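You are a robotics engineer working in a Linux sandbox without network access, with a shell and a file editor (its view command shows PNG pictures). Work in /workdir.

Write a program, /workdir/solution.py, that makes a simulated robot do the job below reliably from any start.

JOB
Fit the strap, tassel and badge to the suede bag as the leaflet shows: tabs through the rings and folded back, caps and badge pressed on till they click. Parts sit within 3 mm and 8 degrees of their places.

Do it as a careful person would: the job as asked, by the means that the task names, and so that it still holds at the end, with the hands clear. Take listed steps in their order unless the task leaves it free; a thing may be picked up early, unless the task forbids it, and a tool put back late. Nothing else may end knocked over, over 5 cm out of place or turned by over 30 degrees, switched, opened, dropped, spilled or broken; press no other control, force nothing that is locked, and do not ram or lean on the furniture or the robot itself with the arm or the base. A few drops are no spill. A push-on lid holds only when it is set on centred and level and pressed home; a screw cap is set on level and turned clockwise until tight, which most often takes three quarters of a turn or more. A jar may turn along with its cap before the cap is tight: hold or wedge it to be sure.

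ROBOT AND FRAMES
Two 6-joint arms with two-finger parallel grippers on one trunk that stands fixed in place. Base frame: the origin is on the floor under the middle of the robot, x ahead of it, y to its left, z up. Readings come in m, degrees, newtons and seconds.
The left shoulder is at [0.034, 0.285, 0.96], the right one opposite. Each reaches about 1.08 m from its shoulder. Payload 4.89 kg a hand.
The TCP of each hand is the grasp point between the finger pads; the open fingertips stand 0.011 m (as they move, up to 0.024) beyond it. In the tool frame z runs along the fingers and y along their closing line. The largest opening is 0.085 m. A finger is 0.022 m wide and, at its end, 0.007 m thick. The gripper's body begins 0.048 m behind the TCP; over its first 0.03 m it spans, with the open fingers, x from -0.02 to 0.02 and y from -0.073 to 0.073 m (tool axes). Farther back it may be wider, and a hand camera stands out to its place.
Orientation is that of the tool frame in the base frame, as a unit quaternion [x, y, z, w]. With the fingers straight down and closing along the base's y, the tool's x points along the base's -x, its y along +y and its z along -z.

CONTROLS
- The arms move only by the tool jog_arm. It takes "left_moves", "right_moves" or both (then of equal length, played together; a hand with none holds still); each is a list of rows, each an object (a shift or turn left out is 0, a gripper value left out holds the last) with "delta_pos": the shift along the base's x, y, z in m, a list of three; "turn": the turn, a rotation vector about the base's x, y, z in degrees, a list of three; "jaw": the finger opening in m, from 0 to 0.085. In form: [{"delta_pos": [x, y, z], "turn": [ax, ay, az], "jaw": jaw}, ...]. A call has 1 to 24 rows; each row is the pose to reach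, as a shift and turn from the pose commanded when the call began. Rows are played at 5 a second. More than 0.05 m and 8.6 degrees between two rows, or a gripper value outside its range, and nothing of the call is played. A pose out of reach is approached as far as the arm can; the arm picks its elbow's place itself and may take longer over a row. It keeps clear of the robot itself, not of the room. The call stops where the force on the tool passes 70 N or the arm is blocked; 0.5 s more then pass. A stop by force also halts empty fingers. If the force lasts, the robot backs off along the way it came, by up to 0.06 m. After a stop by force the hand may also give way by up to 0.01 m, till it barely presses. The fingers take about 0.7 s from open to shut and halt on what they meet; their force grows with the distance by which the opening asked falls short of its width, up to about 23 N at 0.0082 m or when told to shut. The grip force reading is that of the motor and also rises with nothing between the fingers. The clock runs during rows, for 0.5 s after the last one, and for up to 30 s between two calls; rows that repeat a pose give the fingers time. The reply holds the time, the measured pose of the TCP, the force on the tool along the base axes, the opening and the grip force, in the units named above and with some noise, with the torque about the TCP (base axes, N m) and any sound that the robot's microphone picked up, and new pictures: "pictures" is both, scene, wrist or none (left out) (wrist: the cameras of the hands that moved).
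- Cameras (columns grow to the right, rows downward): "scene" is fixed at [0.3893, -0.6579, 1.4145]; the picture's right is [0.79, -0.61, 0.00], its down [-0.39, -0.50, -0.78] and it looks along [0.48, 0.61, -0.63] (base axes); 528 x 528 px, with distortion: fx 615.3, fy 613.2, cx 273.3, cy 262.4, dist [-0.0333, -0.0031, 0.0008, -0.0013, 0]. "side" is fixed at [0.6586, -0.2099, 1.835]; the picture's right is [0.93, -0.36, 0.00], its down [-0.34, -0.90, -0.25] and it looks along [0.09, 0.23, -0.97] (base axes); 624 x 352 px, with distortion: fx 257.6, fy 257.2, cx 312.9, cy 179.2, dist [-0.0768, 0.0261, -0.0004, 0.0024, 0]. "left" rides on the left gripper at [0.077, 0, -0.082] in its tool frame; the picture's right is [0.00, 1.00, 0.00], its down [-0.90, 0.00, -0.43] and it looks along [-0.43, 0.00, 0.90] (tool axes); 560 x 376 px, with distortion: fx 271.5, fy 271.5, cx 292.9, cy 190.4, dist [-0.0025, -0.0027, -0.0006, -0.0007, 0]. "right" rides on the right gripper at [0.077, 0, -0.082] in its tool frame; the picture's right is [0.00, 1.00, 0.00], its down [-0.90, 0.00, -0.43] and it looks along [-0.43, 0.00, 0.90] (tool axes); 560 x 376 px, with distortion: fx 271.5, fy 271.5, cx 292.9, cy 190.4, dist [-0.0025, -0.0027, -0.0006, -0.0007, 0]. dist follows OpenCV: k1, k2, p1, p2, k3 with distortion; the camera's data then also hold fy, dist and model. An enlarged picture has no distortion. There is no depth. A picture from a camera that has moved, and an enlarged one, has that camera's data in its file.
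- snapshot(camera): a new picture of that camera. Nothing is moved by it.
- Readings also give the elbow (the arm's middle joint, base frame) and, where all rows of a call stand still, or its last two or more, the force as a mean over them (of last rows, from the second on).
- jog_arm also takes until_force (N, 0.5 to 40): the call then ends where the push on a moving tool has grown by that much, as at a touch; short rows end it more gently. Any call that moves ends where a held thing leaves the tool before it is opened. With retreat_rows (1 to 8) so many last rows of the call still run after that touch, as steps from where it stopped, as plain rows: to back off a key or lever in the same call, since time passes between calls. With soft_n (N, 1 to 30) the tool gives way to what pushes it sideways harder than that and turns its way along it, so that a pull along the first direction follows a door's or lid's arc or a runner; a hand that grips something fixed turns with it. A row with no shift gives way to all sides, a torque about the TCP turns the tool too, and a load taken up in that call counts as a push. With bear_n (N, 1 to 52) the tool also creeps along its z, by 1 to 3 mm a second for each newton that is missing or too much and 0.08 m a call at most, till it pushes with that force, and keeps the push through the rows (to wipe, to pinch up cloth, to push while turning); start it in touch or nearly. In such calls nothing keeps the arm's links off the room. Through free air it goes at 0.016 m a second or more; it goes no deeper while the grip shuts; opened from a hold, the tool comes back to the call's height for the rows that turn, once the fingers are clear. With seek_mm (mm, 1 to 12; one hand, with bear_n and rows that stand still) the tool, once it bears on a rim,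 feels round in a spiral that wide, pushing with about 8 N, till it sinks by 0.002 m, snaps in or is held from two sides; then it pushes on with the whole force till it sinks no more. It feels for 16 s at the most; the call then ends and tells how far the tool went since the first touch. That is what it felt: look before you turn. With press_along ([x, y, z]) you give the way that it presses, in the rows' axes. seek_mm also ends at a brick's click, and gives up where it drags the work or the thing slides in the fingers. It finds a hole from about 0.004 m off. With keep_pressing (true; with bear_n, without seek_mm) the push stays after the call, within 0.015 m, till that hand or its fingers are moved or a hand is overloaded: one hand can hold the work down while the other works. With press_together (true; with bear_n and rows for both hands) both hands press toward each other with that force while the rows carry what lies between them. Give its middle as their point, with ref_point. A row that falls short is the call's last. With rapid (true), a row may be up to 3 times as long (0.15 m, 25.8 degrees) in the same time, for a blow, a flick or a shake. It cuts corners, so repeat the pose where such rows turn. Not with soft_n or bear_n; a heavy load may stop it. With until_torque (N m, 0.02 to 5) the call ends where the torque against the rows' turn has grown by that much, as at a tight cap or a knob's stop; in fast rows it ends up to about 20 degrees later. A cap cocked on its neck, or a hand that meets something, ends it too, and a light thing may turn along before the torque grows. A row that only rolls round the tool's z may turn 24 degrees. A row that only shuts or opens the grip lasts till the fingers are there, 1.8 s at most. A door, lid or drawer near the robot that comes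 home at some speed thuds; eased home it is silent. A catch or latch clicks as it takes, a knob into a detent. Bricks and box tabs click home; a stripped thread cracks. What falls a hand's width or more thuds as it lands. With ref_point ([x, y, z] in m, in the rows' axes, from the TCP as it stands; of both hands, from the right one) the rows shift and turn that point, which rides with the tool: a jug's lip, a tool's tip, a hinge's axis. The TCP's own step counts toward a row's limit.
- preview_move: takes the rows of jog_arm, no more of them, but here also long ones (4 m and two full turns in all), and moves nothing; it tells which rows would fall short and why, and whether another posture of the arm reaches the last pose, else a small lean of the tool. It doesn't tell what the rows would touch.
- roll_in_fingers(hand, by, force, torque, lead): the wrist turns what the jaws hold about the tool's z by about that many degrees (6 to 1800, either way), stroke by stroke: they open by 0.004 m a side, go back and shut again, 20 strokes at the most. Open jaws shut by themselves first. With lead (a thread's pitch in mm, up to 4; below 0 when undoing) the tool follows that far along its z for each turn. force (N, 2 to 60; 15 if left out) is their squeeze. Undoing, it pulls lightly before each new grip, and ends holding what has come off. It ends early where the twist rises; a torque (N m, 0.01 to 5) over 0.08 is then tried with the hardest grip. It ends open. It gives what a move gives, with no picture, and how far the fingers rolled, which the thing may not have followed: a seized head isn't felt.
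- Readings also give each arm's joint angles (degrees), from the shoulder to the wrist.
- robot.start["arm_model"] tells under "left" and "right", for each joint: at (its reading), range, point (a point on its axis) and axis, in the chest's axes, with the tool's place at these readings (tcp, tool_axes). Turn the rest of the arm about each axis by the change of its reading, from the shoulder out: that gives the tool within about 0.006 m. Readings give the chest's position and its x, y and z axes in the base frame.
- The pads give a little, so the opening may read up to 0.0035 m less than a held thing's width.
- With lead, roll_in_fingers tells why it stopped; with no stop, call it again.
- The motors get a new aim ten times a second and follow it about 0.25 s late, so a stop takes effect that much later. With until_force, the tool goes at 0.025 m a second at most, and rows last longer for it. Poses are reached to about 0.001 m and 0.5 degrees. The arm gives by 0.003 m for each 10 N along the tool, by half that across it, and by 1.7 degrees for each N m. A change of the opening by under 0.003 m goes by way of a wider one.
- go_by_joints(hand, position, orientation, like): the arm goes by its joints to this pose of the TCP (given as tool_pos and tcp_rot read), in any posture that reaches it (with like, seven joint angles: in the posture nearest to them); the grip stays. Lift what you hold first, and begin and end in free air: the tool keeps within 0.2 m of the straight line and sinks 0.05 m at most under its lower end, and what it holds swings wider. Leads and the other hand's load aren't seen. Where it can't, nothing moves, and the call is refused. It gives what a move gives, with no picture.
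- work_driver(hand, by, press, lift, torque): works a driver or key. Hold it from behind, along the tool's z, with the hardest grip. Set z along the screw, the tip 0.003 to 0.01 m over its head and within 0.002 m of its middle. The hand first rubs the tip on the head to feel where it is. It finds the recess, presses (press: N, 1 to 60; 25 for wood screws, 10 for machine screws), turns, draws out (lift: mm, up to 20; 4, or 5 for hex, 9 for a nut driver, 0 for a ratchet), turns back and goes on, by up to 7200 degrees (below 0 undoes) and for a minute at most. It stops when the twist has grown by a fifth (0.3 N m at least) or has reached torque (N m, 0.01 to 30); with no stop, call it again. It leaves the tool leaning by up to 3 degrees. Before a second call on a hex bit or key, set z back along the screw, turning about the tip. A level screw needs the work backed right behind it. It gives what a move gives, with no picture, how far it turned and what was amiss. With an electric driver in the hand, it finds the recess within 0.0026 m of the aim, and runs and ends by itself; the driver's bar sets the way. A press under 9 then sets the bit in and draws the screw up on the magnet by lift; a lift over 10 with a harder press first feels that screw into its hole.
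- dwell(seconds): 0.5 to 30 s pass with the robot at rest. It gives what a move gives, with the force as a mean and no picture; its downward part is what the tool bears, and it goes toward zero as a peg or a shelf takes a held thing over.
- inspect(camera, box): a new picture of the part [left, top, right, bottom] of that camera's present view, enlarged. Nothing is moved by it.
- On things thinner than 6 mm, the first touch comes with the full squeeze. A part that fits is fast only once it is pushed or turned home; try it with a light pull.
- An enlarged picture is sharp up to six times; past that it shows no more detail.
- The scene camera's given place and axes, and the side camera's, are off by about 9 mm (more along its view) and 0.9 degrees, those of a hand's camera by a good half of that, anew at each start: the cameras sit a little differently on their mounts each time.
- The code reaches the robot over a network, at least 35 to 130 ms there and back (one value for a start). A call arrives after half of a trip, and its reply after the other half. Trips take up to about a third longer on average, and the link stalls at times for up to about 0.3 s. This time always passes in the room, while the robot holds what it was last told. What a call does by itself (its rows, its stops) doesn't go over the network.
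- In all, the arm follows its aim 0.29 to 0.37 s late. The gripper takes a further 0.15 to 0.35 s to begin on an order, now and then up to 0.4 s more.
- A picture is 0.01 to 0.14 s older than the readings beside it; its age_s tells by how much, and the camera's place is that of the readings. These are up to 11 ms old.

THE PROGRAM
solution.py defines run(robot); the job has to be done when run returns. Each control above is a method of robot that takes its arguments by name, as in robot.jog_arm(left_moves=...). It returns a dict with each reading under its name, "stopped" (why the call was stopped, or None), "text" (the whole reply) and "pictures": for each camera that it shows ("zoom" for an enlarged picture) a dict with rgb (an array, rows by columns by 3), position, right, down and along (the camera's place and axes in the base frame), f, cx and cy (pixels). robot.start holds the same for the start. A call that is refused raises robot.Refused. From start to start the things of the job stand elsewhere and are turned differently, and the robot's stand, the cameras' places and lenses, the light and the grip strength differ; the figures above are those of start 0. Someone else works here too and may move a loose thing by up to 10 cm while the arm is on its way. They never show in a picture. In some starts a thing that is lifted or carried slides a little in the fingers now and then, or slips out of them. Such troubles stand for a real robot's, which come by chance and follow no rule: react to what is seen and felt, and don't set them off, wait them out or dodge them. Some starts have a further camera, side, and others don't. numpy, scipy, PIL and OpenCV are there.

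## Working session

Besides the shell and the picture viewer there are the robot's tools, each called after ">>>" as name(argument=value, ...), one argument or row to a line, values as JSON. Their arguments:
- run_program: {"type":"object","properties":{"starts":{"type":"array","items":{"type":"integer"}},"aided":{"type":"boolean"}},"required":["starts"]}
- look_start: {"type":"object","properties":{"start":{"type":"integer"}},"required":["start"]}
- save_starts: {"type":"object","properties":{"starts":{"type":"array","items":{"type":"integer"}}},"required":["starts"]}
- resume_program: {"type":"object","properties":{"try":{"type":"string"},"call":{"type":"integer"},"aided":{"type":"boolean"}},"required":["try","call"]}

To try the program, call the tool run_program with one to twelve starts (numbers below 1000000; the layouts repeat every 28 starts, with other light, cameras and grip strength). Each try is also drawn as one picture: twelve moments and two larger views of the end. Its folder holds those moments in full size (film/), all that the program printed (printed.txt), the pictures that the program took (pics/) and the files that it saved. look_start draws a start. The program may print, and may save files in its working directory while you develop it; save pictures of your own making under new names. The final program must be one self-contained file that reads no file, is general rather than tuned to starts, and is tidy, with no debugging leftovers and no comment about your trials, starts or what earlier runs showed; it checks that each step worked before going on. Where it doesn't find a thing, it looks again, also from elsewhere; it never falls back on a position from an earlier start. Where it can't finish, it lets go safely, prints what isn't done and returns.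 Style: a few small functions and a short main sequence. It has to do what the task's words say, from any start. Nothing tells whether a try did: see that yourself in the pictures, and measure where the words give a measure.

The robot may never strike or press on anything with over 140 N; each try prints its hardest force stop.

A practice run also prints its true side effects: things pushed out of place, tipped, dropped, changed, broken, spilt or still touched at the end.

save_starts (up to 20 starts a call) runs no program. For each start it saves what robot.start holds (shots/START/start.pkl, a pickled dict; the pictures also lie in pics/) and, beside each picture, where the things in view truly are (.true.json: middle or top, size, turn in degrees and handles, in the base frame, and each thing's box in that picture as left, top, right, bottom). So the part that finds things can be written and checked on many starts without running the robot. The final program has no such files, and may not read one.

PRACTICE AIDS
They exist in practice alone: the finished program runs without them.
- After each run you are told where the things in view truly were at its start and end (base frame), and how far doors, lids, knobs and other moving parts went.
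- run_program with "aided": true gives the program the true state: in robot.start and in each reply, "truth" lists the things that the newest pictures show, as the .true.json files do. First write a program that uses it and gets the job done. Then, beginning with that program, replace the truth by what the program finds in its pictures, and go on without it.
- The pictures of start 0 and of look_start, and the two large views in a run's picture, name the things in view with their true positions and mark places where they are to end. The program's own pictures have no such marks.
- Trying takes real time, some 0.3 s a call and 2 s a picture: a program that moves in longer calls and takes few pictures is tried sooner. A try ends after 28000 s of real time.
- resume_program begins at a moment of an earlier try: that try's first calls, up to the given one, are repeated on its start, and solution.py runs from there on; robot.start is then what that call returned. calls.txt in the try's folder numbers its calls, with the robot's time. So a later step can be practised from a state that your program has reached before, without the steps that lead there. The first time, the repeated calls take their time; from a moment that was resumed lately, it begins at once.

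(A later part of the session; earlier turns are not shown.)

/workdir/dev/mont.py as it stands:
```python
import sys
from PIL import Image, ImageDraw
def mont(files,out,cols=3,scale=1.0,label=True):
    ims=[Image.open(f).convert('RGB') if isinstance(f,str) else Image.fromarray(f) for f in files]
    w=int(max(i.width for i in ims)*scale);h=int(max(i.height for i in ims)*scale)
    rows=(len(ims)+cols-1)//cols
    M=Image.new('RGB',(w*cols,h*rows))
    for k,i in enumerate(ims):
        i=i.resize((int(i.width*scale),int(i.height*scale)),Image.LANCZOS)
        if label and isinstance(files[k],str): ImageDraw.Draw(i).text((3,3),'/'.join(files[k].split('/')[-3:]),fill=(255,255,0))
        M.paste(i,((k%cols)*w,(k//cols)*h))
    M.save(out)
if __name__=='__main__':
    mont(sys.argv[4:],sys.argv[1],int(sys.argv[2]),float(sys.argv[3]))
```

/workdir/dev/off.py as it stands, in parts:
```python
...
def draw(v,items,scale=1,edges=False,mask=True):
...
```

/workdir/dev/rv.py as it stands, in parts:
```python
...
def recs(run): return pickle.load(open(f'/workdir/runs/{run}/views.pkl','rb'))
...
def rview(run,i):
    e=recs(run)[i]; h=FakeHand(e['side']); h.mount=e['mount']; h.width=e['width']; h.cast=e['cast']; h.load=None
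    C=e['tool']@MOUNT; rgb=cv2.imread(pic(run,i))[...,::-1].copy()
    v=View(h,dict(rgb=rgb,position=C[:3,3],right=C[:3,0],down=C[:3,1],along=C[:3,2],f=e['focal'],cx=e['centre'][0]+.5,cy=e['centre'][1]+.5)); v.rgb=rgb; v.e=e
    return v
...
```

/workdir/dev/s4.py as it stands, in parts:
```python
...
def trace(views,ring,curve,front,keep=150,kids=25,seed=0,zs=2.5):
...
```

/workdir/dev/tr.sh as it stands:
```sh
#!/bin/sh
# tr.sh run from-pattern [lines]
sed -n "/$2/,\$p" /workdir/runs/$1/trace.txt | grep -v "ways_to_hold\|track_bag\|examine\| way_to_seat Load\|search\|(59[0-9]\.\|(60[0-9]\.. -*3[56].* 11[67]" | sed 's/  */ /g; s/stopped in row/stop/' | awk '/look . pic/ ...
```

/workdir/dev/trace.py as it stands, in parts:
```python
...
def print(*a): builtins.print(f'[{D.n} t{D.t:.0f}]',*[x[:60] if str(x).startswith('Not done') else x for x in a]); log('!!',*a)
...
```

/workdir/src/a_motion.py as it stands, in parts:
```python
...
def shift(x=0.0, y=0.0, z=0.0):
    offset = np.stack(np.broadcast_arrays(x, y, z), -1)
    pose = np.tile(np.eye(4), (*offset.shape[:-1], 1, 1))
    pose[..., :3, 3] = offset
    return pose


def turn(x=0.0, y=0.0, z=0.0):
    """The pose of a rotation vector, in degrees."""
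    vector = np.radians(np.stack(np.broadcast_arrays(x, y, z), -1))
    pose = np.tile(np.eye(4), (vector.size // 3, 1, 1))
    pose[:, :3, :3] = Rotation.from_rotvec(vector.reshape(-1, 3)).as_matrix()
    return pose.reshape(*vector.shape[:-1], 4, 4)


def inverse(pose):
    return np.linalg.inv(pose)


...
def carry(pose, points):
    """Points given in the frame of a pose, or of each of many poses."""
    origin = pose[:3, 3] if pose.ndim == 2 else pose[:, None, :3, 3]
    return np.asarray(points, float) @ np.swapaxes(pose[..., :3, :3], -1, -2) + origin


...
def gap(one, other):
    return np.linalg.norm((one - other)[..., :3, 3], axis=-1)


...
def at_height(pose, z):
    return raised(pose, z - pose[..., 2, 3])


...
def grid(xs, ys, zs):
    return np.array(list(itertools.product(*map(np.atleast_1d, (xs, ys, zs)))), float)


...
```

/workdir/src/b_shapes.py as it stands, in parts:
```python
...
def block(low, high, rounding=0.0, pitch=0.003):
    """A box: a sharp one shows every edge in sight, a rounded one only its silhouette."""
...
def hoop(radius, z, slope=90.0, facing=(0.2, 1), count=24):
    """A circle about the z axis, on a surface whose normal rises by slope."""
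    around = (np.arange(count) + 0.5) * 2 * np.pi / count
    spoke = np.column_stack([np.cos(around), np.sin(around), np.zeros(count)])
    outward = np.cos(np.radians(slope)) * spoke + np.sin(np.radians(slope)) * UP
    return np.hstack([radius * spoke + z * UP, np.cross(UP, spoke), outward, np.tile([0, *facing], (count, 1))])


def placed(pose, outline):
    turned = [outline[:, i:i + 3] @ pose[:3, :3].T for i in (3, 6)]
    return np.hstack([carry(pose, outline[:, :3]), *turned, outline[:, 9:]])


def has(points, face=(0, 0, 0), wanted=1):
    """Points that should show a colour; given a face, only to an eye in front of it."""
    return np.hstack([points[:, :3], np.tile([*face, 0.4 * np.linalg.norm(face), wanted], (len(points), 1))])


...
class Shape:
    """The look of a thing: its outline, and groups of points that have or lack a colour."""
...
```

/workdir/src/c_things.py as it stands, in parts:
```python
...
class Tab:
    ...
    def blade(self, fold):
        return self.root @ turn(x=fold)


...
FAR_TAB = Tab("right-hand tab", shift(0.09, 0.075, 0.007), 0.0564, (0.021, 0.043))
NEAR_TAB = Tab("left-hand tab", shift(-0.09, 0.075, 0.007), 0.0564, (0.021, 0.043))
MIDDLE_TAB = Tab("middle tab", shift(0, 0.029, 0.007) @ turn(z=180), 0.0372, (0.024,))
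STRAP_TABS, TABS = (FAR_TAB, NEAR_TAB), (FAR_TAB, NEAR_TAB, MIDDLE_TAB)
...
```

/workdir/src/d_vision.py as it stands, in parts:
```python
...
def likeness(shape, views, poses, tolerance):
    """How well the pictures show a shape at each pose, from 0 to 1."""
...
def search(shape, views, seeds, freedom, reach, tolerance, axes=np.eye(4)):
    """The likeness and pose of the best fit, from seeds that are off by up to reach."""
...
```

>>> run_program(
  starts=[0,1,2,3,4,6,12,13],
  aided=true,
)

```text
start 0: the program ran to its end; ended at 936 s after 595 calls; force stops 0; side effects: none; picture: runs/019_start0/film.png
truly, at the start (base frame, m): tan suede bag middle [0.793, 0.036, 0.775], turned -171.0 degrees; red tassel middle [0.925, -0.384, 0.752], turned -135.0 degrees; strap ring middle [0.783, 0.494, 0.745], turned 6.0 degrees; strap ring middle [0.791, 0.277, 0.745], turned -19.0 degrees; rivet cap middle [0.724, -0.269, 0.754], turned 6.0 degrees; rivet cap middle [0.772, -0.401, 0.745], turned -120.0 degrees; rivet cap middle [0.95, -0.2, 0.747], turned -92.0 degrees; rivet cap middle [0.947, -0.297, 0.745], turned -61.0 degrees; rivet cap middle [0.695, -0.124, 0.747], turned -175.0 degrees; brass badge middle [0.832, -0.307, 0.761], turned -91.0 degrees; right leather tab middle [0.715, -0.047, 0.831], turned to 0.0 degrees (shut 90.0, open 0.0); middle leather tab middle [0.797, 0.012, 0.821], turned to -0.0 degrees (shut 90.0, open 0.0)
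truly, at the end (base frame, m): tan suede bag middle [0.745, 0.055, 0.775], turned 1.0 degrees; red tassel middle [0.746, 0.044, 0.803], turned -179.0 degrees; strap ring middle [0.655, 0.151, 0.801], turned 4.0 degrees; strap ring middle [0.834, 0.154, 0.801], turned -2.0 degrees; rivet cap middle [0.835, 0.084, 0.81], turned 57.0 degrees; rivet cap middle [0.835, 0.106, 0.81], turned -73.0 degrees; rivet cap middle [0.745, 0.104, 0.81], turned -66.0 degrees; rivet cap middle [0.655, 0.081, 0.81], turned -134.0 degrees; rivet cap middle [0.655, 0.103, 0.81], turned 180.0 degrees; brass badge middle [0.821, 0.015, 0.8], turned 1.0 degrees; looped shoulder strap middle [0.744, 0.282, 0.769], its own corners [[0.665, 0.168, 0.8], [0.822, 0.17, 0.8], [0.846, 0.169, 0.8], [0.641, 0.166, 0.8]], 99% lying open
truly, parts that move: right leather tab turns from 90 (shut) to 0 (open) degrees: 0 at the start, 0 to 90 on the way, 90 at the end; middle leather tab turns from 90 (shut) to 0 (open) degrees: -0 at the start, -0.3 to 90 on the way, 90 at the end; left leather tab turns from 90 (shut) to 0 (open) degrees: 0 at the start, 0 to 90 on the way, 90 at the end
[286 t447] hang the tassel: the tassel slipped out of the fingers
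[386 t600] check the middle tab: the tab does not lie flat
[431 t677] check the middle tab: the tab does not lie flat
[476 t752] check the middle tab: the tab does not lie flat
[595 t936] Strap, tassel and badge are fitted.
[595 t936] real 622 pics 161

start 1: the program ran to its end; ended at 723 s after 459 calls; force stops 0; side effects: none; picture: runs/019_start1/film.png
truly, at the start (base frame, m): tan suede bag middle [0.767, 0.021, 0.775], turned -81.0 degrees; red tassel middle [0.626, -0.216, 0.751], turned 21.0 degrees; strap ring middle [0.677, 0.345, 0.745], turned -179.0 degrees; strap ring middle [0.763, 0.272, 0.745], turned -153.0 degrees; rivet cap middle [0.698, -0.246, 0.754], turned -86.0 degrees; rivet cap middle [0.907, -0.324, 0.745], turned 97.0 degrees; rivet cap middle [0.891, -0.215, 0.747], turned 163.0 degrees; rivet cap middle [0.725, -0.418, 0.754], turned -171.0 degrees; rivet cap middle [0.814, -0.251, 0.754], turned -20.0 degrees; brass badge middle [0.78, -0.37, 0.761], turned -90.0 degrees; rivet board middle [0.768, -0.32, 0.749], turned -90.0 degrees; middle leather tab middle [0.791, 0.024, 0.821], turned to 0.0 degrees (shut 90.0, open 0.0); left leather tab middle [0.824, 0.12, 0.831], turned to -0.0 degrees (shut 90.0, open 0.0); looped shoulder strap middle [0.761, 0.226, 0.757], its own corners [[0.665, 0.329, 0.745], [0.781, 0.264, 0.746], [0.76, 0.253, 0.746], [0.689, 0.329, 0.745]], 75% lying open; right leather tab middle [0.85, -0.058, 0.831], turned to -0.0 degrees (shut 90.0, open 0.0)
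truly, at the end (base frame, m): tan suede bag middle [0.762, -0.006, 0.775], turned 0.0 degrees; red tassel middle [0.761, -0.017, 0.803], turned -178.0 degrees; strap ring middle [0.67, 0.089, 0.801], turned 0.0 degrees; strap ring middle [0.851, 0.092, 0.801], turned 0.0 degrees; rivet cap middle [0.851, 0.044, 0.81], turned -58.0 degrees; rivet cap middle [0.671, 0.021, 0.81], turned -4.0 degrees; rivet cap middle [0.761, 0.043, 0.81], turned 154.0 degrees; rivet cap middle [0.671, 0.043, 0.81], turned -113.0 degrees; rivet cap middle [0.851, 0.022, 0.81], turned -143.0 degrees; brass badge middle [0.837, -0.047, 0.8], turned 0.0 degrees
truly, parts that move: middle leather tab turns from 90 (shut) to 0 (open) degrees: 0 at the start, -0.7 to 90 on the way, 90 at the end; left leather tab turns from 90 (shut) to 0 (open) degrees: -0 at the start, -0 to 90 on the way, 89.8 at the end; right leather tab turns from 90 (shut) to 0 (open) degrees: -0 at the start, -0 to 90 on the way, 90 at the end
[459 t723] Strap, tassel and badge are fitted.
[459 t723] real 548 pics 146

start 2: the program ran to its end; ended at 416 s after 280 calls; force stops 0; side effects: none; picture: runs/019_start2/film.png
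truly, at the start (base frame, m): tan suede bag middle [0.747, -0.043, 0.775], turned -100.0 degrees; red tassel middle [0.668, -0.437, 0.756], turned 49.0 degrees; strap ring middle [0.698, 0.322, 0.745], turned 19.0 degrees; strap ring middle [0.793, 0.219, 0.745], turned -5.0 degrees; rivet cap middle [0.733, -0.246, 0.745], turned -85.0 degrees; rivet cap middle [0.797, -0.361, 0.754], turned 49.0 degrees; rivet cap middle [0.826, -0.246, 0.745], turned 40.0 degrees; rivet cap middle [0.783, -0.456, 0.754], turned 107.0 degrees; rivet cap middle [0.778, -0.51, 0.754], turned 15.0 degrees; brass badge middle [0.739, -0.459, 0.761], turned -106.0 degrees; rivet board middle [0.742, -0.407, 0.749], turned -106.0 degrees; left leather tab middle [0.832, 0.034, 0.831], turned to 0.0 degrees (shut 90.0, open 0.0); middle leather tab middle [0.771, -0.047, 0.821], turned to -0.0 degrees (shut 90.0, open 0.0); looped shoulder strap middle [0.74, 0.402, 0.749], its own corners [[0.705, 0.341, 0.745], [0.782, 0.236, 0.746], [0.806, 0.233, 0.746], [0.682, 0.333, 0.745]], 95% lying open; right leather tab middle [0.802, -0.143, 0.831], turned to 0.0 degrees (shut 90.0, open 0.0)
truly, at the end (base frame, m): tan suede bag middle [0.749, 0.015, 0.775], turned 0.0 degrees; red tassel middle [0.668, -0.437, 0.756], turned 49.0 degrees; strap ring middle [0.658, 0.113, 0.801], turned 1.0 degrees; strap ring middle [0.84, 0.112, 0.801], turned -2.0 degrees; rivet cap middle [0.733, -0.246, 0.745], turned -85.0 degrees; rivet cap middle [0.797, -0.361, 0.754], turned 49.0 degrees; rivet cap middle [0.826, -0.246, 0.745], turned 40.0 degrees; rivet cap middle [0.729, -0.57, 0.747], turned 95.0 degrees; rivet cap middle [0.713, -0.582, 0.745], turned -3.0 degrees; brass badge middle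 [0.739, -0.459, 0.761], turned -106.0 degrees; looped shoulder strap middle [0.753, 0.243, 0.77], its own corners [[0.67, 0.129, 0.8], [0.828, 0.128, 0.8], [0.852, 0.127, 0.8], [0.646, 0.128, 0.8]], 100% lying open
truly, parts that move: left leather tab turns from 90 (shut) to 0 (open) degrees: 0 at the start, 0 to 90 on the way, 90 at the end; middle leather tab turns from 90 (shut) to 0 (open) degrees: -0 at the start, -0.3 to 0.7 on the way, -0.1 at the end; right leather tab turns from 90 (shut) to 0 (open) degrees: 0 at the start, 0 to 90 on the way, 90 at the end
[211 t333] press on cap 1 of the right-hand tab: something keeps the fingers from the cap
[228 t352] press on cap 1 of the right-hand tab: something keeps the fingers from the cap
[245 t372] press on cap 1 of the right-hand tab: something keeps the fingers from the cap
[261 t391] press on cap 1 of the right-hand tab: something keeps the fingers from the cap
[277 t410] press on cap 1 of the right-hand tab: something keeps the fingers from the cap
[280 t416] Not done: press on cap 1 of the right-hand tab; press on cap
[280 t416] real 314 pics 98

start 3: the program ran to its end; ended at 735 s after 479 calls; force stops 0; side effects: none; picture: runs/019_start3/film.png
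truly, at the start (base frame, m): tan suede bag middle [0.796, 0.072, 0.775], turned -180.0 degrees; red tassel middle [0.678, -0.215, 0.756], turned -65.0 degrees; strap ring middle [0.618, 0.411, 0.745], turned -66.0 degrees; strap ring middle [0.593, 0.197, 0.745], turned -4.0 degrees; rivet cap middle [0.917, -0.115, 0.745], turned 73.0 degrees; rivet cap middle [0.843, -0.383, 0.745], turned -112.0 degrees; rivet cap middle [0.889, -0.155, 0.747], turned 94.0 degrees; rivet cap middle [0.892, -0.393, 0.745], turned -174.0 degrees; rivet cap middle [0.858, -0.246, 0.754], turned 8.0 degrees; brass badge middle [0.773, -0.265, 0.761], turned -77.0 degrees; rivet board middle [0.75, -0.219, 0.749], turned -77.0 degrees; right leather tab middle [0.707, 0.001, 0.831], turned to 0.0 degrees (shut 90.0, open 0.0); looped shoulder strap middle [0.681, 0.373, 0.751], its own corners [[0.637, 0.406, 0.745], [0.582, 0.214, 0.745], [0.606, 0.212, 0.746], [0.628, 0.428, 0.745]], 81% lying open; left leather tab middle [0.887, 0.001, 0.831], turned to 0.0 degrees (shut 90.0, open 0.0); middle leather tab middle [0.797, 0.047, 0.821], turned to -0.0 degrees (shut 90.0, open 0.0)
truly, at the end (base frame, m): tan suede bag middle [0.726, 0.055, 0.775], turned 20.0 degrees; red tassel middle [0.73, 0.044, 0.803], turned -160.0 degrees; strap ring middle [0.607, 0.115, 0.801], turned 22.0 degrees; strap ring middle [0.779, 0.176, 0.801], turned 18.0 degrees; rivet cap middle [0.794, 0.132, 0.81], turned 149.0 degrees; rivet cap middle [0.624, 0.071, 0.81], turned -37.0 degrees; rivet cap middle [0.709, 0.101, 0.81], turned 157.0 degrees; rivet cap middle [0.801, 0.111, 0.81], turned -92.0 degrees; rivet cap middle [0.632, 0.05, 0.81], turned -47.0 degrees; brass badge middle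 [0.81, 0.041, 0.8], turned 20.0 degrees; looped shoulder strap middle [0.646, 0.267, 0.769], its own corners [[0.612, 0.134, 0.8], [0.762, 0.188, 0.8], [0.785, 0.195, 0.8], [0.59, 0.125, 0.8]], 97% lying open
truly, parts that move: right leather tab turns from 90 (shut) to 0 (open) degrees: 0 at the start, 0 to 90 on the way, 89.9 at the end; left leather tab turns from 90 (shut) to 0 (open) degrees: 0 at the start, 0 to 90 on the way, 89.8 at the end; middle leather tab turns from 90 (shut) to 0 (open) degrees: -0 at the start, -0.3 to 90 on the way, 90 at the end
[479 t735] Strap, tassel and badge are fitted.
[479 t735] real 547 pics 144

start 4: the program ran to its end; ended at 560 s after 342 calls; force stops 0; side effects: none; picture: runs/019_start4/film.png
truly, at the start (base frame, m): tan suede bag middle [0.774, 0.112, 0.775], turned 1.0 degrees; red tassel middle [0.747, -0.113, 0.747], turned -133.0 degrees; strap ring middle [0.811, 0.607, 0.745], turned 141.0 degrees; strap ring middle [0.663, 0.403, 0.756], turned 120.0 degrees; rivet cap middle [0.997, -0.236, 0.745], turned -175.0 degrees; rivet cap middle [0.925, -0.173, 0.745], turned 19.0 degrees; rivet cap middle [0.961, -0.252, 0.745], turned 80.0 degrees; rivet cap middle [0.756, -0.386, 0.745], turned -146.0 degrees; rivet cap middle [0.911, -0.059, 0.745], turned 171.0 degrees; brass badge middle [0.805, -0.318, 0.761], turned -91.0 degrees; left leather tab middle [0.683, 0.181, 0.831], turned to 0.0 degrees (shut 90.0, open 0.0); middle leather tab middle [0.773, 0.136, 0.821], turned to -0.0 degrees (shut 90.0, open 0.0); right leather tab middle [0.863, 0.184, 0.831], turned to 0.0 degrees (shut 90.0, open 0.0); looped shoulder strap middle [0.767, 0.452, 0.754], its own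 corners [[0.792, 0.602, 0.745], [0.67, 0.416, 0.743], [0.668, 0.42, 0.766], [0.811, 0.587, 0.746]], 67% lying open
truly, at the end (base frame, m): tan suede bag middle [0.757, 0.074, 0.775], turned -9.0 degrees; red tassel middle [0.747, -0.113, 0.747], turned -133.0 degrees; strap ring middle [0.667, 0.175, 0.802], turned 34.0 degrees; strap ring middle [0.61, 0.235, 0.31], turned -34.0 degrees; rivet cap middle [0.997, -0.236, 0.745], turned -175.0 degrees; rivet cap middle [0.925, -0.173, 0.745], turned 19.0 degrees; rivet cap middle [0.961, -0.252, 0.745], turned 80.0 degrees; rivet cap middle [0.756, -0.386, 0.745], turned -146.0 degrees; rivet cap middle [0.911, -0.059, 0.745], turned 171.0 degrees; brass badge middle [0.805, -0.318, 0.761], turned -91.0 degrees; left leather tab middle [0.677, 0.139, 0.823], turned to 44.8 degrees (shut 90.0, open 0.0)
truly, parts that move: left leather tab turns from 90 (shut) to 0 (open) degrees: 0 at the start, 0 to 47.8 on the way, 44.8 at the end; middle leather tab turns from 90 (shut) to 0 (open) degrees: -0 at the start, -0.3 to -0 on the way, -0.3 at the end; right leather tab turns from 90 (shut) to 0 (open) degrees: 0 at the start, 0 to 0 on the way, 0 at the end
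[76 t140] hang the other strap ring: the fingers cannot get at the strap ring
[94 t169] hang the other strap ring: the fingers cannot get at the strap ring
[185 t326] hang the other strap ring: the fingers cannot get at the strap ring
[269 t449] hang the other strap ring: no loose strap ring is to be seen
[339 t550] hang the other strap ring: the fingers cannot get at the strap ring
[342 t560] Not done: hang the other strap ring; untwist the strap; fold
[342 t560] real 476 pics 190

start 6: the program ran to its end; ended at 761 s after 510 calls; force stops 0; side effects: none; picture: runs/019_start6/film.png
truly, at the start (base frame, m): tan suede bag middle [0.866, -0.186, 0.775], turned -64.0 degrees; red tassel middle [0.724, -0.584, 0.756], turned 59.0 degrees; strap ring middle [0.83, 0.244, 0.745], turned -102.0 degrees; strap ring middle [0.713, 0.077, 0.745], turned 74.0 degrees; rivet cap middle [0.745, -0.467, 0.754], turned 71.0 degrees; rivet cap middle [0.807, -0.44, 0.754], turned -160.0 degrees; rivet cap middle [0.856, -0.383, 0.747], turned -166.0 degrees; rivet cap middle [0.924, -0.55, 0.745], turned 152.0 degrees; rivet cap middle [0.597, -0.319, 0.745], turned -115.0 degrees; brass badge middle [0.811, -0.581, 0.761], turned -77.0 degrees; looped shoulder strap middle [0.745, 0.192, 0.757], its own corners [[0.843, 0.229, 0.745], [0.695, 0.07, 0.745], [0.701, 0.093, 0.745], [0.848, 0.253, 0.745]], 99% lying open; left leather tab middle [0.889, -0.074, 0.831], turned to 0.0 degrees (shut 90.0, open 0.0); rivet board middle [0.788, -0.535, 0.749], turned -77.0 degrees; middle leather tab middle [0.888, -0.175, 0.821], turned to -0.0 degrees (shut 90.0, open 0.0)
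truly, at the end (base frame, m): tan suede bag middle [0.766, -0.082, 0.775], turned 1.0 degrees; red tassel middle [0.767, -0.093, 0.803], turned -180.0 degrees; strap ring middle [0.676, 0.014, 0.801], turned 0.0 degrees; strap ring middle [0.856, 0.017, 0.801], turned -2.0 degrees; rivet cap middle [0.855, -0.031, 0.81], turned 115.0 degrees; rivet cap middle [0.855, -0.053, 0.81], turned -109.0 degrees; rivet cap middle [0.675, -0.055, 0.81], turned -115.0 degrees; rivet cap middle [0.765, -0.033, 0.81], turned -161.0 degrees; rivet cap middle [0.675, -0.033, 0.81], turned -71.0 degrees; brass badge middle [0.841, -0.122, 0.8], turned 0.0 degrees
truly, parts that move: left leather tab turns from 90 (shut) to 0 (open) degrees: 0 at the start, -2.3 to 90 on the way, 90 at the end; middle leather tab turns from 90 (shut) to 0 (open) degrees: -0 at the start, -0.9 to 90 on the way, 90 at the end; right leather tab turns from 90 (shut) to 0 (open) degrees: 0 at the start, 0 to 90 on the way, 90 at the end
[458 t686] press on the badge: the badge is no longer where it was
[470 t701] press on the badge: the badge is no longer where it was
[510 t761] Strap, tassel and badge are fitted.
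[510 t761] real 538 pics 141

start 12: the program ran to its end; ended at 881 s after 573 calls; force stops 0; side effects: none; picture: runs/019_start12/film.png
truly, at the start (base frame, m): tan suede bag middle [0.838, -0.017, 0.775], turned 106.0 degrees; red tassel middle [0.865, -0.317, 0.753], turned -89.0 degrees; strap ring middle [0.788, 0.459, 0.745], turned -117.0 degrees; strap ring middle [0.695, 0.254, 0.745], turned -101.0 degrees; rivet cap middle [0.747, -0.209, 0.747], turned -158.0 degrees; rivet cap middle [0.779, -0.409, 0.754], turned 143.0 degrees; rivet cap middle [0.641, -0.318, 0.754], turned -14.0 degrees; rivet cap middle [0.695, -0.289, 0.754], turned 33.0 degrees; rivet cap middle [0.814, -0.435, 0.745], turned -97.0 degrees; brass badge middle [0.733, -0.367, 0.761], turned -88.0 degrees; right leather tab middle [0.745, 0.05, 0.831], turned to 0.0 degrees (shut 90.0, open 0.0); rivet board middle [0.72, -0.318, 0.749], turned -88.0 degrees; left leather tab middle [0.794, -0.123, 0.831], turned to 0.0 degrees (shut 90.0, open 0.0); middle leather tab middle [0.814, -0.024, 0.821], turned to -0.0 degrees (shut 90.0, open 0.0)
truly, at the end (base frame, m): tan suede bag middle [0.722, 0.086, 0.775], turned -9.0 degrees; red tassel middle [0.721, 0.074, 0.803], turned 171.0 degrees; strap ring middle [0.647, 0.195, 0.801], turned -9.0 degrees; strap ring middle [0.826, 0.168, 0.801], turned -9.0 degrees; rivet cap middle [0.729, 0.134, 0.81], turned -80.0 degrees; rivet cap middle [0.818, 0.121, 0.81], turned 167.0 degrees; rivet cap middle [0.815, 0.099, 0.81], turned 53.0 degrees; rivet cap middle [0.641, 0.148, 0.81], turned 70.0 degrees; rivet cap middle [0.637, 0.127, 0.81], turned -34.0 degrees; brass badge middle [0.79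, 0.033, 0.8], turned -8.0 degrees; left leather tab middle [0.64, 0.142, 0.803], turned to 89.7 degrees (shut 90.0, open 0.0); looped shoulder strap middle [0.753, 0.312, 0.77], its own corners [[0.661, 0.209, 0.8], [0.817, 0.186, 0.8], [0.841, 0.182, 0.8], [0.637, 0.213, 0.8]], 97% lying open; rivet board middle [0.72, -0.318, 0.749], turned -88.0 degrees
truly, parts that move: right leather tab turns from 90 (shut) to 0 (open) degrees: 0 at the start, 0 to 90 on the way, 90 at the end; left leather tab turns from 90 (shut) to 0 (open) degrees: 0 at the start, 0 to 90 on the way, 89.7 at the end; middle leather tab turns from 90 (shut) to 0 (open) degrees: -0 at the start, -15.3 to 90 on the way, 90 at the end
[95 t178] hang the other strap ring: the fingers cannot get at the strap ring
[457 t707] press on the cap of the middle tab: no loose cap is to be seen
[573 t881] Strap, tassel and badge are fitted.
[573 t881] real 635 pics 202

start 13: the program ran to its end; ended at 1280 s after 808 calls; force stops 0; side effects: none; picture: runs/019_start13/film.png
truly, at the start (base frame, m): tan suede bag middle [0.779, -0.132, 0.775], turned -5.0 degrees; red tassel middle [0.613, -0.495, 0.747], turned -143.0 degrees; strap ring middle [0.744, 0.265, 0.745], turned -111.0 degrees; strap ring middle [0.63, 0.175, 0.756], turned 17.0 degrees; rivet cap middle [0.915, -0.53, 0.745], turned -114.0 degrees; rivet cap middle [0.77, -0.665, 0.745], turned -9.0 degrees; rivet cap middle [0.843, -0.385, 0.745], turned 152.0 degrees; rivet cap middle [0.631, -0.57, 0.745], turned -67.0 degrees; rivet cap middle [0.749, -0.453, 0.754], turned -9.0 degrees; brass badge middle [0.78, -0.57, 0.761], turned -90.0 degrees; left leather tab middle [0.695, -0.054, 0.831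], turned to 0.0 degrees (shut 90.0, open 0.0); middle leather tab middle [0.781, -0.107, 0.821], turned to -0.0 degrees (shut 90.0, open 0.0); rivet board middle [0.768, -0.52, 0.749], turned -90.0 degrees; looped shoulder strap middle [0.78, 0.147, 0.749], its own corners [[0.755, 0.248, 0.745], [0.625, 0.158, 0.766], [0.631, 0.16, 0.743], [0.764, 0.27, 0.745]], 91% lying open; right leather tab middle [0.875, -0.069, 0.831], turned to 0.0 degrees (shut 90.0, open 0.0)
truly, at the end (base frame, m): tan suede bag middle [0.753, -0.097, 0.775], turned 0.0 degrees; red tassel middle [0.753, -0.109, 0.803], turned -179.0 degrees; strap ring middle [0.664, 0.0, 0.801], turned -7.0 degrees; strap ring middle [0.843, 0.002, 0.801], turned -2.0 degrees; rivet cap middle [0.843, -0.047, 0.81], turned -47.0 degrees; rivet cap middle [0.663, -0.048, 0.81], turned 81.0 degrees; rivet cap middle [0.663, -0.07, 0.81], turned -138.0 degrees; rivet cap middle [0.656, -0.677, 0.747], turned 21.0 degrees; rivet cap middle [0.843, -0.069, 0.81], turned 87.0 degrees; brass badge middle [0.78, -0.57, 0.761], turned -90.0 degrees
truly, parts that move: left leather tab turns from 90 (shut) to 0 (open) degrees: 0 at the start, -10.2 to 90 on the way, 90 at the end; middle leather tab turns from 90 (shut) to 0 (open) degrees: -0 at the start, -0.6 to 90 on the way, 90 at the end; right leather tab turns from 90 (shut) to 0 (open) degrees: 0 at the start, 0 to 90 on the way, 90 at the end
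[415 t658] press on cap 1 of the right-hand tab: the cap is no longer where it was
[625 t970] check the middle tab: the tab does not lie flat
[670 t1045] check the middle tab: the tab does not lie flat
[715 t1123] check the middle tab: the tab does not lie flat
[760 t1199] check the middle tab: the tab does not lie flat
[805 t1274] check the middle tab: the tab does not lie flat
[808 t1280] Not done: check the middle tab; press on the cap of the midd
[808 t1280] real 920 pics 233
```

```bash
cd /workdir; cp -r src bak/src3; for s in 0 1 3 6 12 13; do echo S$s; sed -n '/fold the middle/,$p' runs/019_start$s/trace.txt | grep -B3 measure_fold | grep "pic\|measure_fold" | sed 's/.*pic /p/; s/.*measure_fold//; s/.000 TRUE//; s/right lea [0-9.]*;*//; s/left leat [0-9.]*;*//; s/middle le//' | head -10 | tr '\n' ' '; echo; done; sh dev/tr.sh 019_start2 "press on cap 1" 45 170
```

```text
S0
p94  49  51.1;   p95  72  90.0;   p96  90  90.0;   p100  72  90.0;   p101  74  90.0;   
S1
p106  32  33.2;   p107  90  90.0;   p109  90  90.0;   
S3
p110  51  52.6;   p111  90  90.0;   p113  90  90.0;   
S6
p103  73  21.7;   p104  29  29.7;   p105  74  90.0;   p106  74  90.0;   p107  76  90.0;   
S12
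p120  44  45.3;   p121  90  90.0;   p123  74  90.0;   p124  71  90.0;   p125  90  90.0;   
S13
p176  44  44.3;   p177  76  90.0;   p178  78  90.0;   p179  77  90.0;   p180  78  90.0;   
139 t239 ===== press on cap 1 of the right-hand tab
139 t239 > press_on cap 1 of the right-hand tab
p47 p48 143 t244 fit_lying 0.281 (665.0 -434.3 756.0)y-219.4t86 TRUE d(118.0 -21.7 -2.0)y107.0t180
p49 144 t244 fit_lying 0.692 (781.8 -457.1 754.0)y-190.8t180 TRUE d(1.2 1.1 0.0)y107.0t180
p50 146 t248 fit_lying 0.800 (782.2 -455.9 754.0)y37.9t180 TRUE d(0.8 -0.1 -0.0)y107.0t180
p51 148 t251 fit_lying 0.651 (782.4 -455.9 754.0)y19.0t180 TRUE d(0.6 -0.1 0.0)y107.0t180
148 t251 way_to_seat 
148 t251 way_to_right Load[(13.7 0.0 -19.3) z[-0.79 -0. 0.62] x[-0.6 -0. -0.8] w0.0136] (720.0 -564.0 753.0)y19.0t90 
148 t251 > take right (782.4 -455.9 754.0)y19.0t180 Load[(13.7 0.0 -19.3) z[-0.79 -0. 0.62] x[-0.6 -0. -0.8] w0.0136]
p52 155 t265 . r (770.0 -460.1 773.6) F [-0.4, -0.5, 0.7] w 0.014
155 t265 > put_down right (720.0 -564.0 753.0)y19.0t90
156 t269 TRUE d(-18.6 -6.9 -13.2)y107.0t90
157 t271 TRUE d(-18.7 -6.1 -13.1)y107.0t90
158 t272 TRUE d(-18.5 -6.5 -13.4)y107.0t90
159 t273 TRUE d(-18.8 -6.8 -13.1)y107.0t90
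160 t274 TRUE d(-18.3 -6.8 -14.0)y107.0t90
161 t275 TRUE d(-17.3 -6.7 -18.9)y109.0t90
162 t276 TRUE d(-31.8 -12.6 -43.4)y109.0t90
p53 p54 165 t279 fit_lying 0.536 (778.2 -509.9 754.0)y-138.3t0 TRUE d(-0.2 -0.1 0.0)y15.0t0
p55 167 t281 fit_lying 0.573 (777.6 -509.5 754.0)y-228.2t0 TRUE d(0.4 -0.5 0.0)y15.0t0
167 t281 way_to_seat 
167 t281 way_to_right Load[(0.0 0.0 20.1) z[ 0. 0. -1.] x[-0.3 -1. -0. ] w0.0136] (722.0 -564.0 746.0)y-228.2t0 
167 t281 > take right (777.6 -509.5 754.0)y-228.2t0 Load[(0.0 0.0 20.1) z[ 0. 0. -1.] x[-0.3 -1. -0. ] w0.0136]
p56 173 t289 . r (777.7 -509.9 774.2) F [-0.2, 0.2, -0.4] w 0.0134
173 t289 > put_down right (722.0 -564.0 746.0)y-228.2t0
174 t291 TRUE d(0.6 0.3 -19.7)y15.0t0
175 t292 . r (722.5 -564.3 778.6) F [-0.3, 0.8, 1.8] w 0.0134 stop 2 (right hand): F
175 t292 TRUE d(0.5 0.3 -19.6)y15.0t0
176 t293 . r (722.6 -564.3 778.6) F [-0.3, -0.3, 1.1] w 0.0134 stop 2 (right hand): F
176 t293 TRUE d(0.4 0.3 -19.6)y15.0t0
177 t294 TRUE d(3.4 -7.7 -22.6)y17.0t41
178 t296 TRUE d(1.6 -3.2 -60.4)y108.0t85
p57 p58 181 t298 fit_lying 0.242 (660.5 -430.4 756.0)y-222.1t86 TRUE d(62.5 -136.6 -9.0)y108.0t85
p59 182 t298 fit_lying 0.280 (734.9 -471.5 765.0)y75.7t86 TRUE d(-11.9 -95.5 -18.0)y108.0t85
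p60 183 t298 fit_lying 0.499 (737.6 -602.0 747.0)y-247.8t86 TRUE d(0.4 -0.0 -0.0)y20.0t85
p61 185 t300 fit_lying 0.368 (738.0 -601.8 747.0)y-247.7t86 TRUE d(-0.0 -0.2 -0.0)y20.0t85
p62 187 t304 fit_lying 0.431 (738.0 -601.9 747.0)y-247.9t86 TRUE d(0.0 -0.1 -0.0)y20.0t85
187 t304 way_to_seat 
187 t304 way_to_right Load[(-19.4 0.0 7.4) z[ 0.95 0. -0.31] x[ 0.3 -0. 1. ] w0.0136] (710.0 -576.0 749.2)y-247.9t40 
187 t304 > take right (738.0 -601.9 747.0)y-247.9t86 Load[(-19.4 0.0 7.4) z[ 0.95 0. -0.31] x[ 0.3 -0. 1. ] w0.0136]
p63 196 t315 . r (735.0 -596.7 766.7) F [-0.1, 0.7, -0.5] w 0.014
196 t315 > put_down right (710.0 -576.0 749.2)y-247.9t40
197 t317 TRUE d(-3.4 8.6 -17.9)y4.0t39
198 t319 . r (713.3 -585.0 773.0) F [1.1, 0.4, 0.2] w 0.014 stop 3 (right hand): F
198 t319 TRUE d(-3.3 8.0 -18.0)y5.0t39
```

```bash
cd /workdir/dev && cat > a5.py <<'E'
from rv import *
import os
NAMES={'right':FAR_TAB,'left':NEAR_TAB,'middle':MIDDLE_TAB}
def fold_views(runs):
  for run in runs:
    R=recs(run)
    for i,e in enumerate(R[:-1]):
        if e['stack'] and e['stack'][-1] in('fold','thread') and e['focal']>280 and (e['load'] or abs(e['width']-0.05)<0.002):
            B=R[i+1]['bag']; p=carry(inverse(B),e['tool'][:3,3])
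            tab=min(TABS,key=lambda t:np.linalg.norm((t.root@shift(y=0.04))[:2,3]-p[:2]))
            tr=[t['now'] for t in e['truth'] if 'now' in t and NAMES[t['name'].split()[0]] is tab]
            if tr: yield run,i,B,tab,tr[0]
if __name__=='__main__':
    ims=[]
    for run,i,B,tab,tr in fold_views(['019_start0','019_start6','019_start13']):
        if (run[9:],i) in (('0',94),('0',95),('6',103),('13',177)):
            v=rview(run,i); ims.append(draw(v,[(tab.shape,B@tab.blade(tr))],3)[150:750,540:1140]); print(tr)
    mont(ims,'/workdir/v/a.png',4,0.75)
E
python a5.py
```

```text
51.1
90.0
21.7
90.0
```

View /workdir/v/a.png

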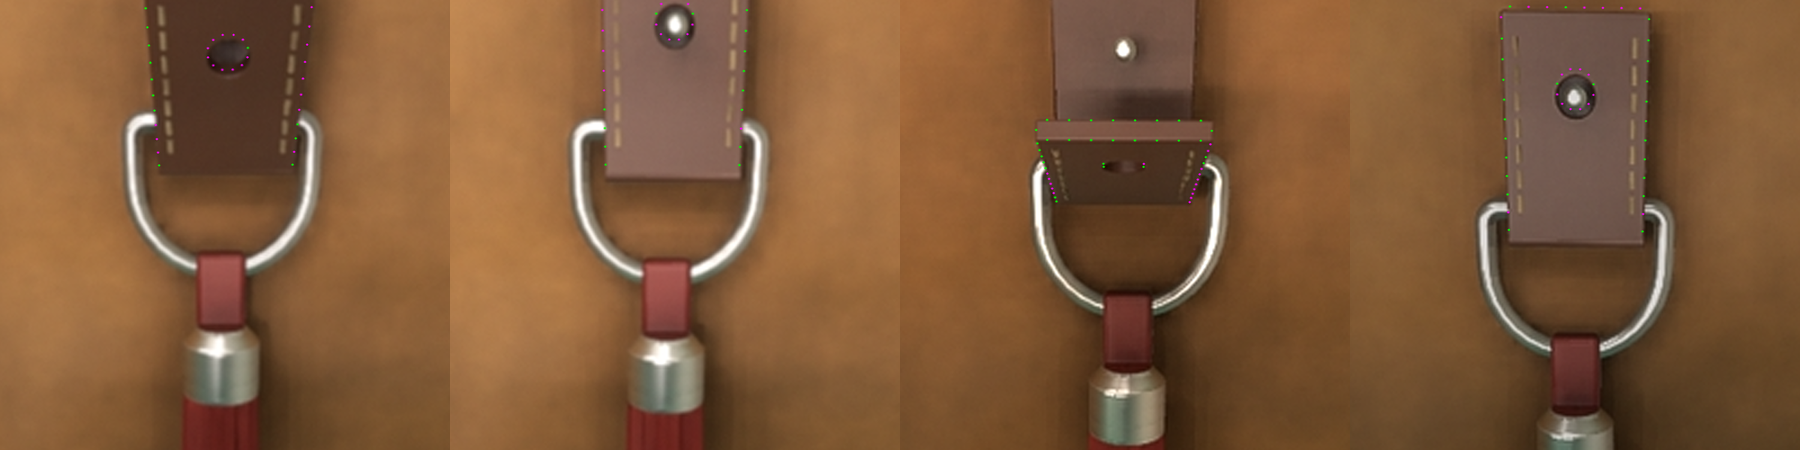

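```bash
cd /workdir/dev && cat > a6.py <<'E'
from a5 import *
V=[(rview(r,i),B,t,tr) for r,i,B,t,tr in list(fold_views([f'019_start{s}' for s in (0,1,3,6,12,13)])) if tr<89 or i%3==0]
print(len(V))
def shp(tab,dl=0,dh=0,hr=0.0032,w=0.0122):
    L=tab.length+dl; studs=[gap(at_height(tab.root,0),s) for s in tab.studs]
    blade = block((-w, -0.00135, 0), (w, 0.00135, L))
    holes = [placed(shift(z=d+dh) @ turn(x=side), hoop(hr, 0.00135, facing=(0.4, 1), count=12)) for d in studs for side in (90, -90)]
    return Shape(blade[blade[:, 2] > 0.001], *holes,probes=[("leather", has(grid([-0.008, 0.008], 0, np.linspace(0.3, 0.9, 5) * L)))])
for mid in (0,1):
  for lo,hi in ((-30,10),(10,80),(80,91)):
    W=[x for x in V if (x[2] is MIDDLE_TAB)==mid and lo<x[3]<hi]
    o=[]
    for k,xs in (('dl',np.arange(-12,9,2)/1e4),('dh',np.arange(-6,15,2)/1e4),('w',np.arange(117,125)/1e4)):
        sc=[np.mean([likeness(shp(t,**{k:x}),[v],B@t.blade(tr),0.0003)[0] for v,B,t,tr in W]) for x in xs]
        o.append(f'{k} {xs[np.argmax(sc)]} {max(sc):.2f}')
    print(mid,lo,len(W),*o)
folds=np.arange(-28,91,1.0)
print([(round(tr),int(folds[likeness(shp(t,-.0003),[v],B@t.blade(folds),0.0005).argmax()])) for v,B,t,tr in V if abs(tr-folds[likeness(shp(t,-.0003),[v],B@t.blade(folds),0.0005).argmax()])>4])
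E
python a6.py; cd ..; grep -h -B1 "press_tab" runs/019_start*/trace.txt | grep "\. [lr] (" | awk '{print $7,$11,$14,$15}' | sort | uniq -c | sort -k2 -n | awk '{printf "%s,%s,%s ",$2,$3,$5}'
```

```text
101
0 -30 14 dl -0.0006 0.24 dh -0.0006 0.24 w 0.0124 0.26
0 10 29 dl 0.0002 0.43 dh 0.0006 0.49 w 0.0124 0.46
0 80 12 dl -0.0008 0.59 dh 0.0004 0.57 w 0.0123 0.57
1 -30 1 dl 0.0 0.08 dh 0.0002 0.08 w 0.0117 0.09
1 10 13 dl -0.0008 0.34 dh 0.0 0.31 w 0.0124 0.34
1 80 32 dl -0.0006 0.54 dh -0.0004 0.49 w 0.0121 0.48
[(0, 89), (0, 90), (0, 90), (-2, 90), (-1, 12), (22, 82), (30, 82), (0, 90), (90, 85)]
828.3),-0.9],in 828.4),7.2], 828.5),0.0],in 828.5),0.3],in 828.5),0.4],click 828.5),6.1], 828.5),6.8], 828.5),7.2], 828.5),7.2],click 828.5),7.3], 828.5),7.6], 828.5),7.7], 828.5),7.9], 828.5),8.0], 828.5),8.1], 828.5),8.2], 828.6),-0.3],click 828.6),-0.5],in 828.6),0.1],in 828.6),0.3],in 828.6),0.4],in 828.6),0.7],click 828.6),1.0],in 828.6),1.3],in 828.6),1.4],click 828.6),1.5],click 828.6),1.6],in 828.6),1.7],in 828.6),5.4], 828.6),5.8], 828.6),6.5], 828.6),6.9], 828.6),7.2], 828.6),7.3], 828.6),7.5], 828.6),7.8],click 828.6),8.1], 828.6),8.6], 828.6),0.8],in 828.6),1.8],in 828.6),2.0],in 828.6),7.6], 828.6),1.2],in 828.7),-0.2],click 828.7),0.2],click 828.7),0.2],in 828.7),0.4],in 828.7),0.5],click 828.7),0.5],in 828.7),0.6],in 828.7),0.9],click 828.7),1.0],in 828.7),1.1],click 828.7),1.5],in 828.7),6.2], 828.7),6.5], 828.7),6.7], 828.7),7.1], 828.7),7.7],click 828.7),8.0],click 828.7),8.2], 828.7),8.3],click 828.7),0.7],in 828.7),0.9],in 828.7),7.9], 828.7),0.3],in 828.7),0.8],in 828.7),1.2],in 828.8),0.0],in 828.8),0.1],in 828.8),0.2],in 828.8),0.5],click 828.8),0.8],in 828.8),1.2],in 828.8),1.4],in 828.8),1.5],click 828.8),1.5],in 828.8),1.6],in 828.8),2.1],click 828.8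),2.4],click 828.8),4.5], 828.8),8.2], 828.8),8.4], 828.9),0.4],in 828.9),2.2],in 828.9),7.7], 828.9),7.7],click 829.0),2.1],in 838.5),0.7],hand 860.2),2.8],in 
```

```bash
cd /workdir; for s in 0 1 2 3 6 12 13; do echo S$s; grep "=====" runs/019_start$s/trace.txt | awk '{printf "%s:%s%s ",$2,substr($4,1,5),substr($6,1,1)}'; echo; grep "read_strap" runs/019_start$s/trace.txt | sed 's/read_strap strap ring on the//; s/-hand tab//; s/  */ /g' | cut -d' ' -f2- | tr '\n' '|'; echo " nudges $(grep -c '> nudge' runs/019_start$s/trace.txt) putdowns $(grep -c '> put_down' runs/019_start$s/trace.txt)"; done
```

```text
S0
t0:findb t2:gaugel t15:gauger t34:layt t64:hangs t116:hango t173:untwis t184:foldr t220:foldl t232:aligns t250:checkr t252:checkl t254:pressc t290:pressc t326:pressc t387:pressc t423:hangt t497:foldm t516:alignt t532:checkm t796:presst t872:presst t911:checkt t920:checks t930:takeh 
t83 right 129 TRUE R|t135 left 35 TRUE L|t184 left -43 TRUE L| nudges 3 putdowns 2
S1
t0:findb t2:gaugel t16:gauger t34:layt t58:hangs t116:hango t301:untwis t312:foldr t332:foldl t343:aligns t375:checkr t377:checkl t379:pressc t410:pressc t448:pressc t480:pressc t513:hangt t551:foldm t560:alignt t561:checkm t563:presst t644:presst t682:checkt t690:checks t717:takeh 
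t76 right 430 TRUE R|t138 left 70 TRUE L|t180 left 76 TRUE L|t223 left 140 TRUE L|t264 left -21 TRUE L|t312 left -14 TRUE L| nudges 3 putdowns 4
S2
t0:findb t2:gaugel t15:gauger t33:layt t60:hangs t111:hango t164:untwis t176:foldr t195:foldl t206:aligns t227:checkr t237:checkl t239:pressc t410:takeh 
t78 left 93 TRUE L|t131 right -84 TRUE R|t176 left -8 TRUE L| nudges 1 putdowns 3
S3
t0:findb t2:gaugel t15:gauger t33:layt t82:hangs t187:hango t244:untwis t256:foldr t275:foldl t305:aligns t382:checkr t393:checkl t396:pressc t432:pressc t468:pressc t505:pressc t542:hangt t577:foldm t587:alignt t588:checkm t590:presst t678:presst t714:checkt t717:checks t728:takeh 
t99 left 150 TRUE L|t144 left -89 TRUE L|t211 right -208 TRUE R|t256 left 7 TRUE L| nudges 5 putdowns 2
S6
t0:findb t2:gaugel t16:gauger t35:layt t61:hangs t126:hango t182:untwis t193:foldr t231:foldl t262:aligns t346:checkr t348:checkl t351:pressc t390:pressc t426:pressc t462:pressc t524:hangt t568:foldm t610:alignt t611:checkm t638:presst t675:presst t741:checkt t745:checks t755:takeh 
t82 right 244 TRUE R|t146 left 69 TRUE L|t193 left -42 TRUE L| nudges 6 putdowns 1
S12
t0:findb t2:gaugel t15:gauger t34:layt t86:hangs t140:hango t252:untwis t265:foldr t284:foldl t315:aligns t353:checkr t355:checkl t358:pressc t431:pressc t466:pressc t504:pressc t570:hangt t612:foldm t623:alignt t624:checkm t644:presst t792:presst t830:checkt t839:checks t874:takeh 
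t105 left 3 TRUE L|t178 right -152 TRUE R|t212 right -144 TRUE R|t265 left 1 TRUE L| nudges 4 putdowns 3
S13
t0:findb t2:gaugel t16:gauger t34:layt t56:hangs t112:hango t272:untwis t462:foldr t488:foldl t500:aligns t614:checkr t615:checkl t618:pressc t699:pressc t734:pressc t770:pressc t807:hangt t842:foldm t904:alignt t905:checkm t1274:takeh 
t76 left -105 TRUE L|t132 right 380 TRUE R|t185 right 210 TRUE R|t230 right None TRUE R|t284 left 372 TRUE L|t366 left 390 TRUE L|t418 left 174 TRUE L| nudges 8 putdowns 4
```

```bash
cd /workdir; cat > dev/al.py <<'E'
import re,sys
for run in sys.argv[1:]:
    o=[]
    for l in open(f'/workdir/runs/{run}/trace.txt'):
        if '=====' in l and not re.search('press|find|gauge|lay|tassel|middle|hands',l): o.append('['+''.join(w[:3] for w in l.split()[3:6] if w!='the')+']'); on=True
        elif '=====' in l: on=False
        elif not on: pass
        elif 'seat_error' in l:
            m=re.search(r'seat_error \((\S+) (\S+) \S+y(\S+)t(\d+)',l); o.append(f'{m[1]},{m[2]},y{float(m[3]):.0f}'+(f't{m[4]}' if int(m[4])>3 else ''))
        elif '> nudge' in l: o.append('N'+l.split('on the ')[-1][0])
        elif 'press_tab' in l: o.append('P')
        elif 'measure_fold' in l and 'che' in ''.join(o[-1:]): o.append('f'+l.split()[3][:2]+'/'+'/'.join(re.findall(r'(?:right lea|left leat) (\S+?)(?:;|$)',l.strip())))
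    print(run[4:],*o)
E
python dev/al.py 019_start{0,1,2,3,6,12,13}
```

```text
start0 [hanonestr] 0.5,0.3,y-4t10 [hanoth] 0.7,0.4,y4t10 [untstr] 0.6,0.4,y4t10 [folrig] 6.2,-4.0,y-20 Nr 0.7,-1.8,y-5t10 P 0.6,-1.3,y-5 [follef] 0.7,0.5,y4t10 P 0.9,0.1,y4 [alistr] 0.5,-1.1,y-5 Nr 1.0,0.7,y4 0.1,-0.3,y-1 [cherig] f90/90.0/90.0 0.1,-0.1,y-1 [chelef] f90/90.0/90.0 1.0,0.1,y4 [chestr] 0.3,-0.0,y-2 1.0,0.4,y4
start1 [hanonestr] 2.8,-0.0,y-10 [hanoth] 0.6,-2.4,y5t10 [untstr] 0.5,-1.8,y5 [folrig] 1.6,-2.0,y-8 P 1.1,-1.7,y-6 [follef] 0.6,-2.3,y5t10 P 0.6,-2.0,y5 [alistr] 1.2,-1.8,y-6 Nr 0.6,-2.0,y5 Nl -0.2,-0.3,y0 -0.7,0.8,y1t10 [cherig] f90/89.7/89.7 -0.3,-0.0,y0 [chelef] f90/89.7/89.7 -0.9,1.4,y1 [chestr] -0.0,-0.3,y0 -0.9,2.2,y1 Nl 0.0,0.0,y0 -0.1,-1.1,y0
start2 [hanonestr] -0.7,-0.1,y1t10 [hanoth] 0.9,-1.1,y-5t10 [untstr] -0.7,-0.3,y1t10 [folrig] 1.0,-1.3,y-5t10 P 1.0,-1.5,y-5 [follef] -0.7,-0.5,y2 P -0.8,-0.6,y2 [alistr] 1.0,-1.5,y-5 Nr -0.8,-0.7,y2 0.3,-0.4,y-0 [cherig] f83/89.5/90.0 0.3,-0.1,y-0 P 0.4,-0.2,y-1 [chelef] f89/90.0/90.0 -0.7,-0.8,y1
start3 [hanonestr] 0.7,-1.2,y4t10 [hanoth] 1.1,-1.2,y1t10 [untstr] -5.9,-6.0,y13t10 [folrig] 1.2,-1.2,y1t10 P 1.1,-1.6,y1 [follef] -5.9,-5.9,y13t10 Nl 0.7,-1.3,y5t20 P 0.6,-2.7,y5 [alistr] 1.1,-1.5,y1 Nr 0.6,-2.6,y5 Nl 0.7,-1.5,y-1 -1.5,1.6,y1 Nl 0.6,-1.2,y-1 0.9,-2.8,y2 Nl 0.7,-1.3,y-1 -1.0,-0.4,y3 [cherig] f75/82.8/89.4 0.5,-1.2,y-1 P 0.7,-1.1,y-1 [chelef] f89/89.5/90.0 -1.0,-0.4,y3 [chestr] 0.5,-0.8,y-1 -1.0,-0.4,y3
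start6 [hanonestr] 1.6,0.4,y-1t10 [hanoth] 1.2,-5.1,y4t10 [untstr] 1.2,-5.2,y4t10 [folrig] 4.3,-3.0,y-14t10 Nr 3.0,-2.5,y-4t10 P 3.0,-2.5,y-4 [follef] 1.2,-5.5,y4t10 Nl 0.2,-1.4,y1t20 P 0.1,-3.6,y1 [alistr] 3.1,-2.7,y-4 Nr 0.2,-3.3,y0 Nl 0.5,-0.1,y-2 2.2,1.4,y0 Nl 0.7,-0.1,y-2 -1.9,-1.6,y-1 Nl 0.8,-0.1,y-2 1.7,-0.2,y-0 [cherig] f90/89.8/89.7 0.8,-0.2,y-2 [chelef] f90/89.7/89.8 1.6,-0.4,y-0 [chestr] 0.9,0.3,y-2 1.5,-0.4,y-0
start12 [hanonestr] 1.2,-0.7,y3 [hanoth] 1.4,-1.5,y0t10 [untstr] -4.5,-6.8,y12t10 [folrig] 1.1,-1.1,y0t10 P 1.0,-1.7,y0 [follef] -4.4,-7.0,y12t10 Nl -1.3,-1.0,y5t20 P -1.3,-2.5,y6 [alistr] 1.1,-1.7,y0 Nr -1.3,-2.5,y6 Nl 0.3,-0.1,y0 -0.4,0.8,y5 [cherig] f87/89.8/89.8 0.4,0.1,y0 [chelef] f89/89.8/89.8 -0.4,0.8,y5 [chestr] 0.2,0.2,y0 -0.3,1.0,y4 Nl 0.1,0.5,y1 -1.0,-0.5,y1
start13 [hanonestr] 0.9,-0.9,y4 [hanoth] 1.5,-0.3,y2 [untstr] -8.2,-7.6,y26t10 1.9,0.6,y-8 [folrig] 3.7,-1.6,y-8 Nr 0.7,0.4,y-4 P 1.0,0.9,y-6 [follef] 2.1,0.3,y-8 P 2.0,0.8,y-9 [alistr] 1.0,1.0,y-6 Nr 2.2,0.7,y-8 Nl 1.8,1.1,y-7 Nr 4.3,0.3,y-8 Nl 1.6,2.2,y-4 Nr 2.8,0.7,y-8 Nl 1.4,0.3,y-7 Nr 0.8,1.5,y-6 -0.7,1.9,y-1 [cherig] f89/89.9/90.0 -0.6,1.8,y-1 [chelef] f90/90.0/89.9 0.7,1.5,y-6
```

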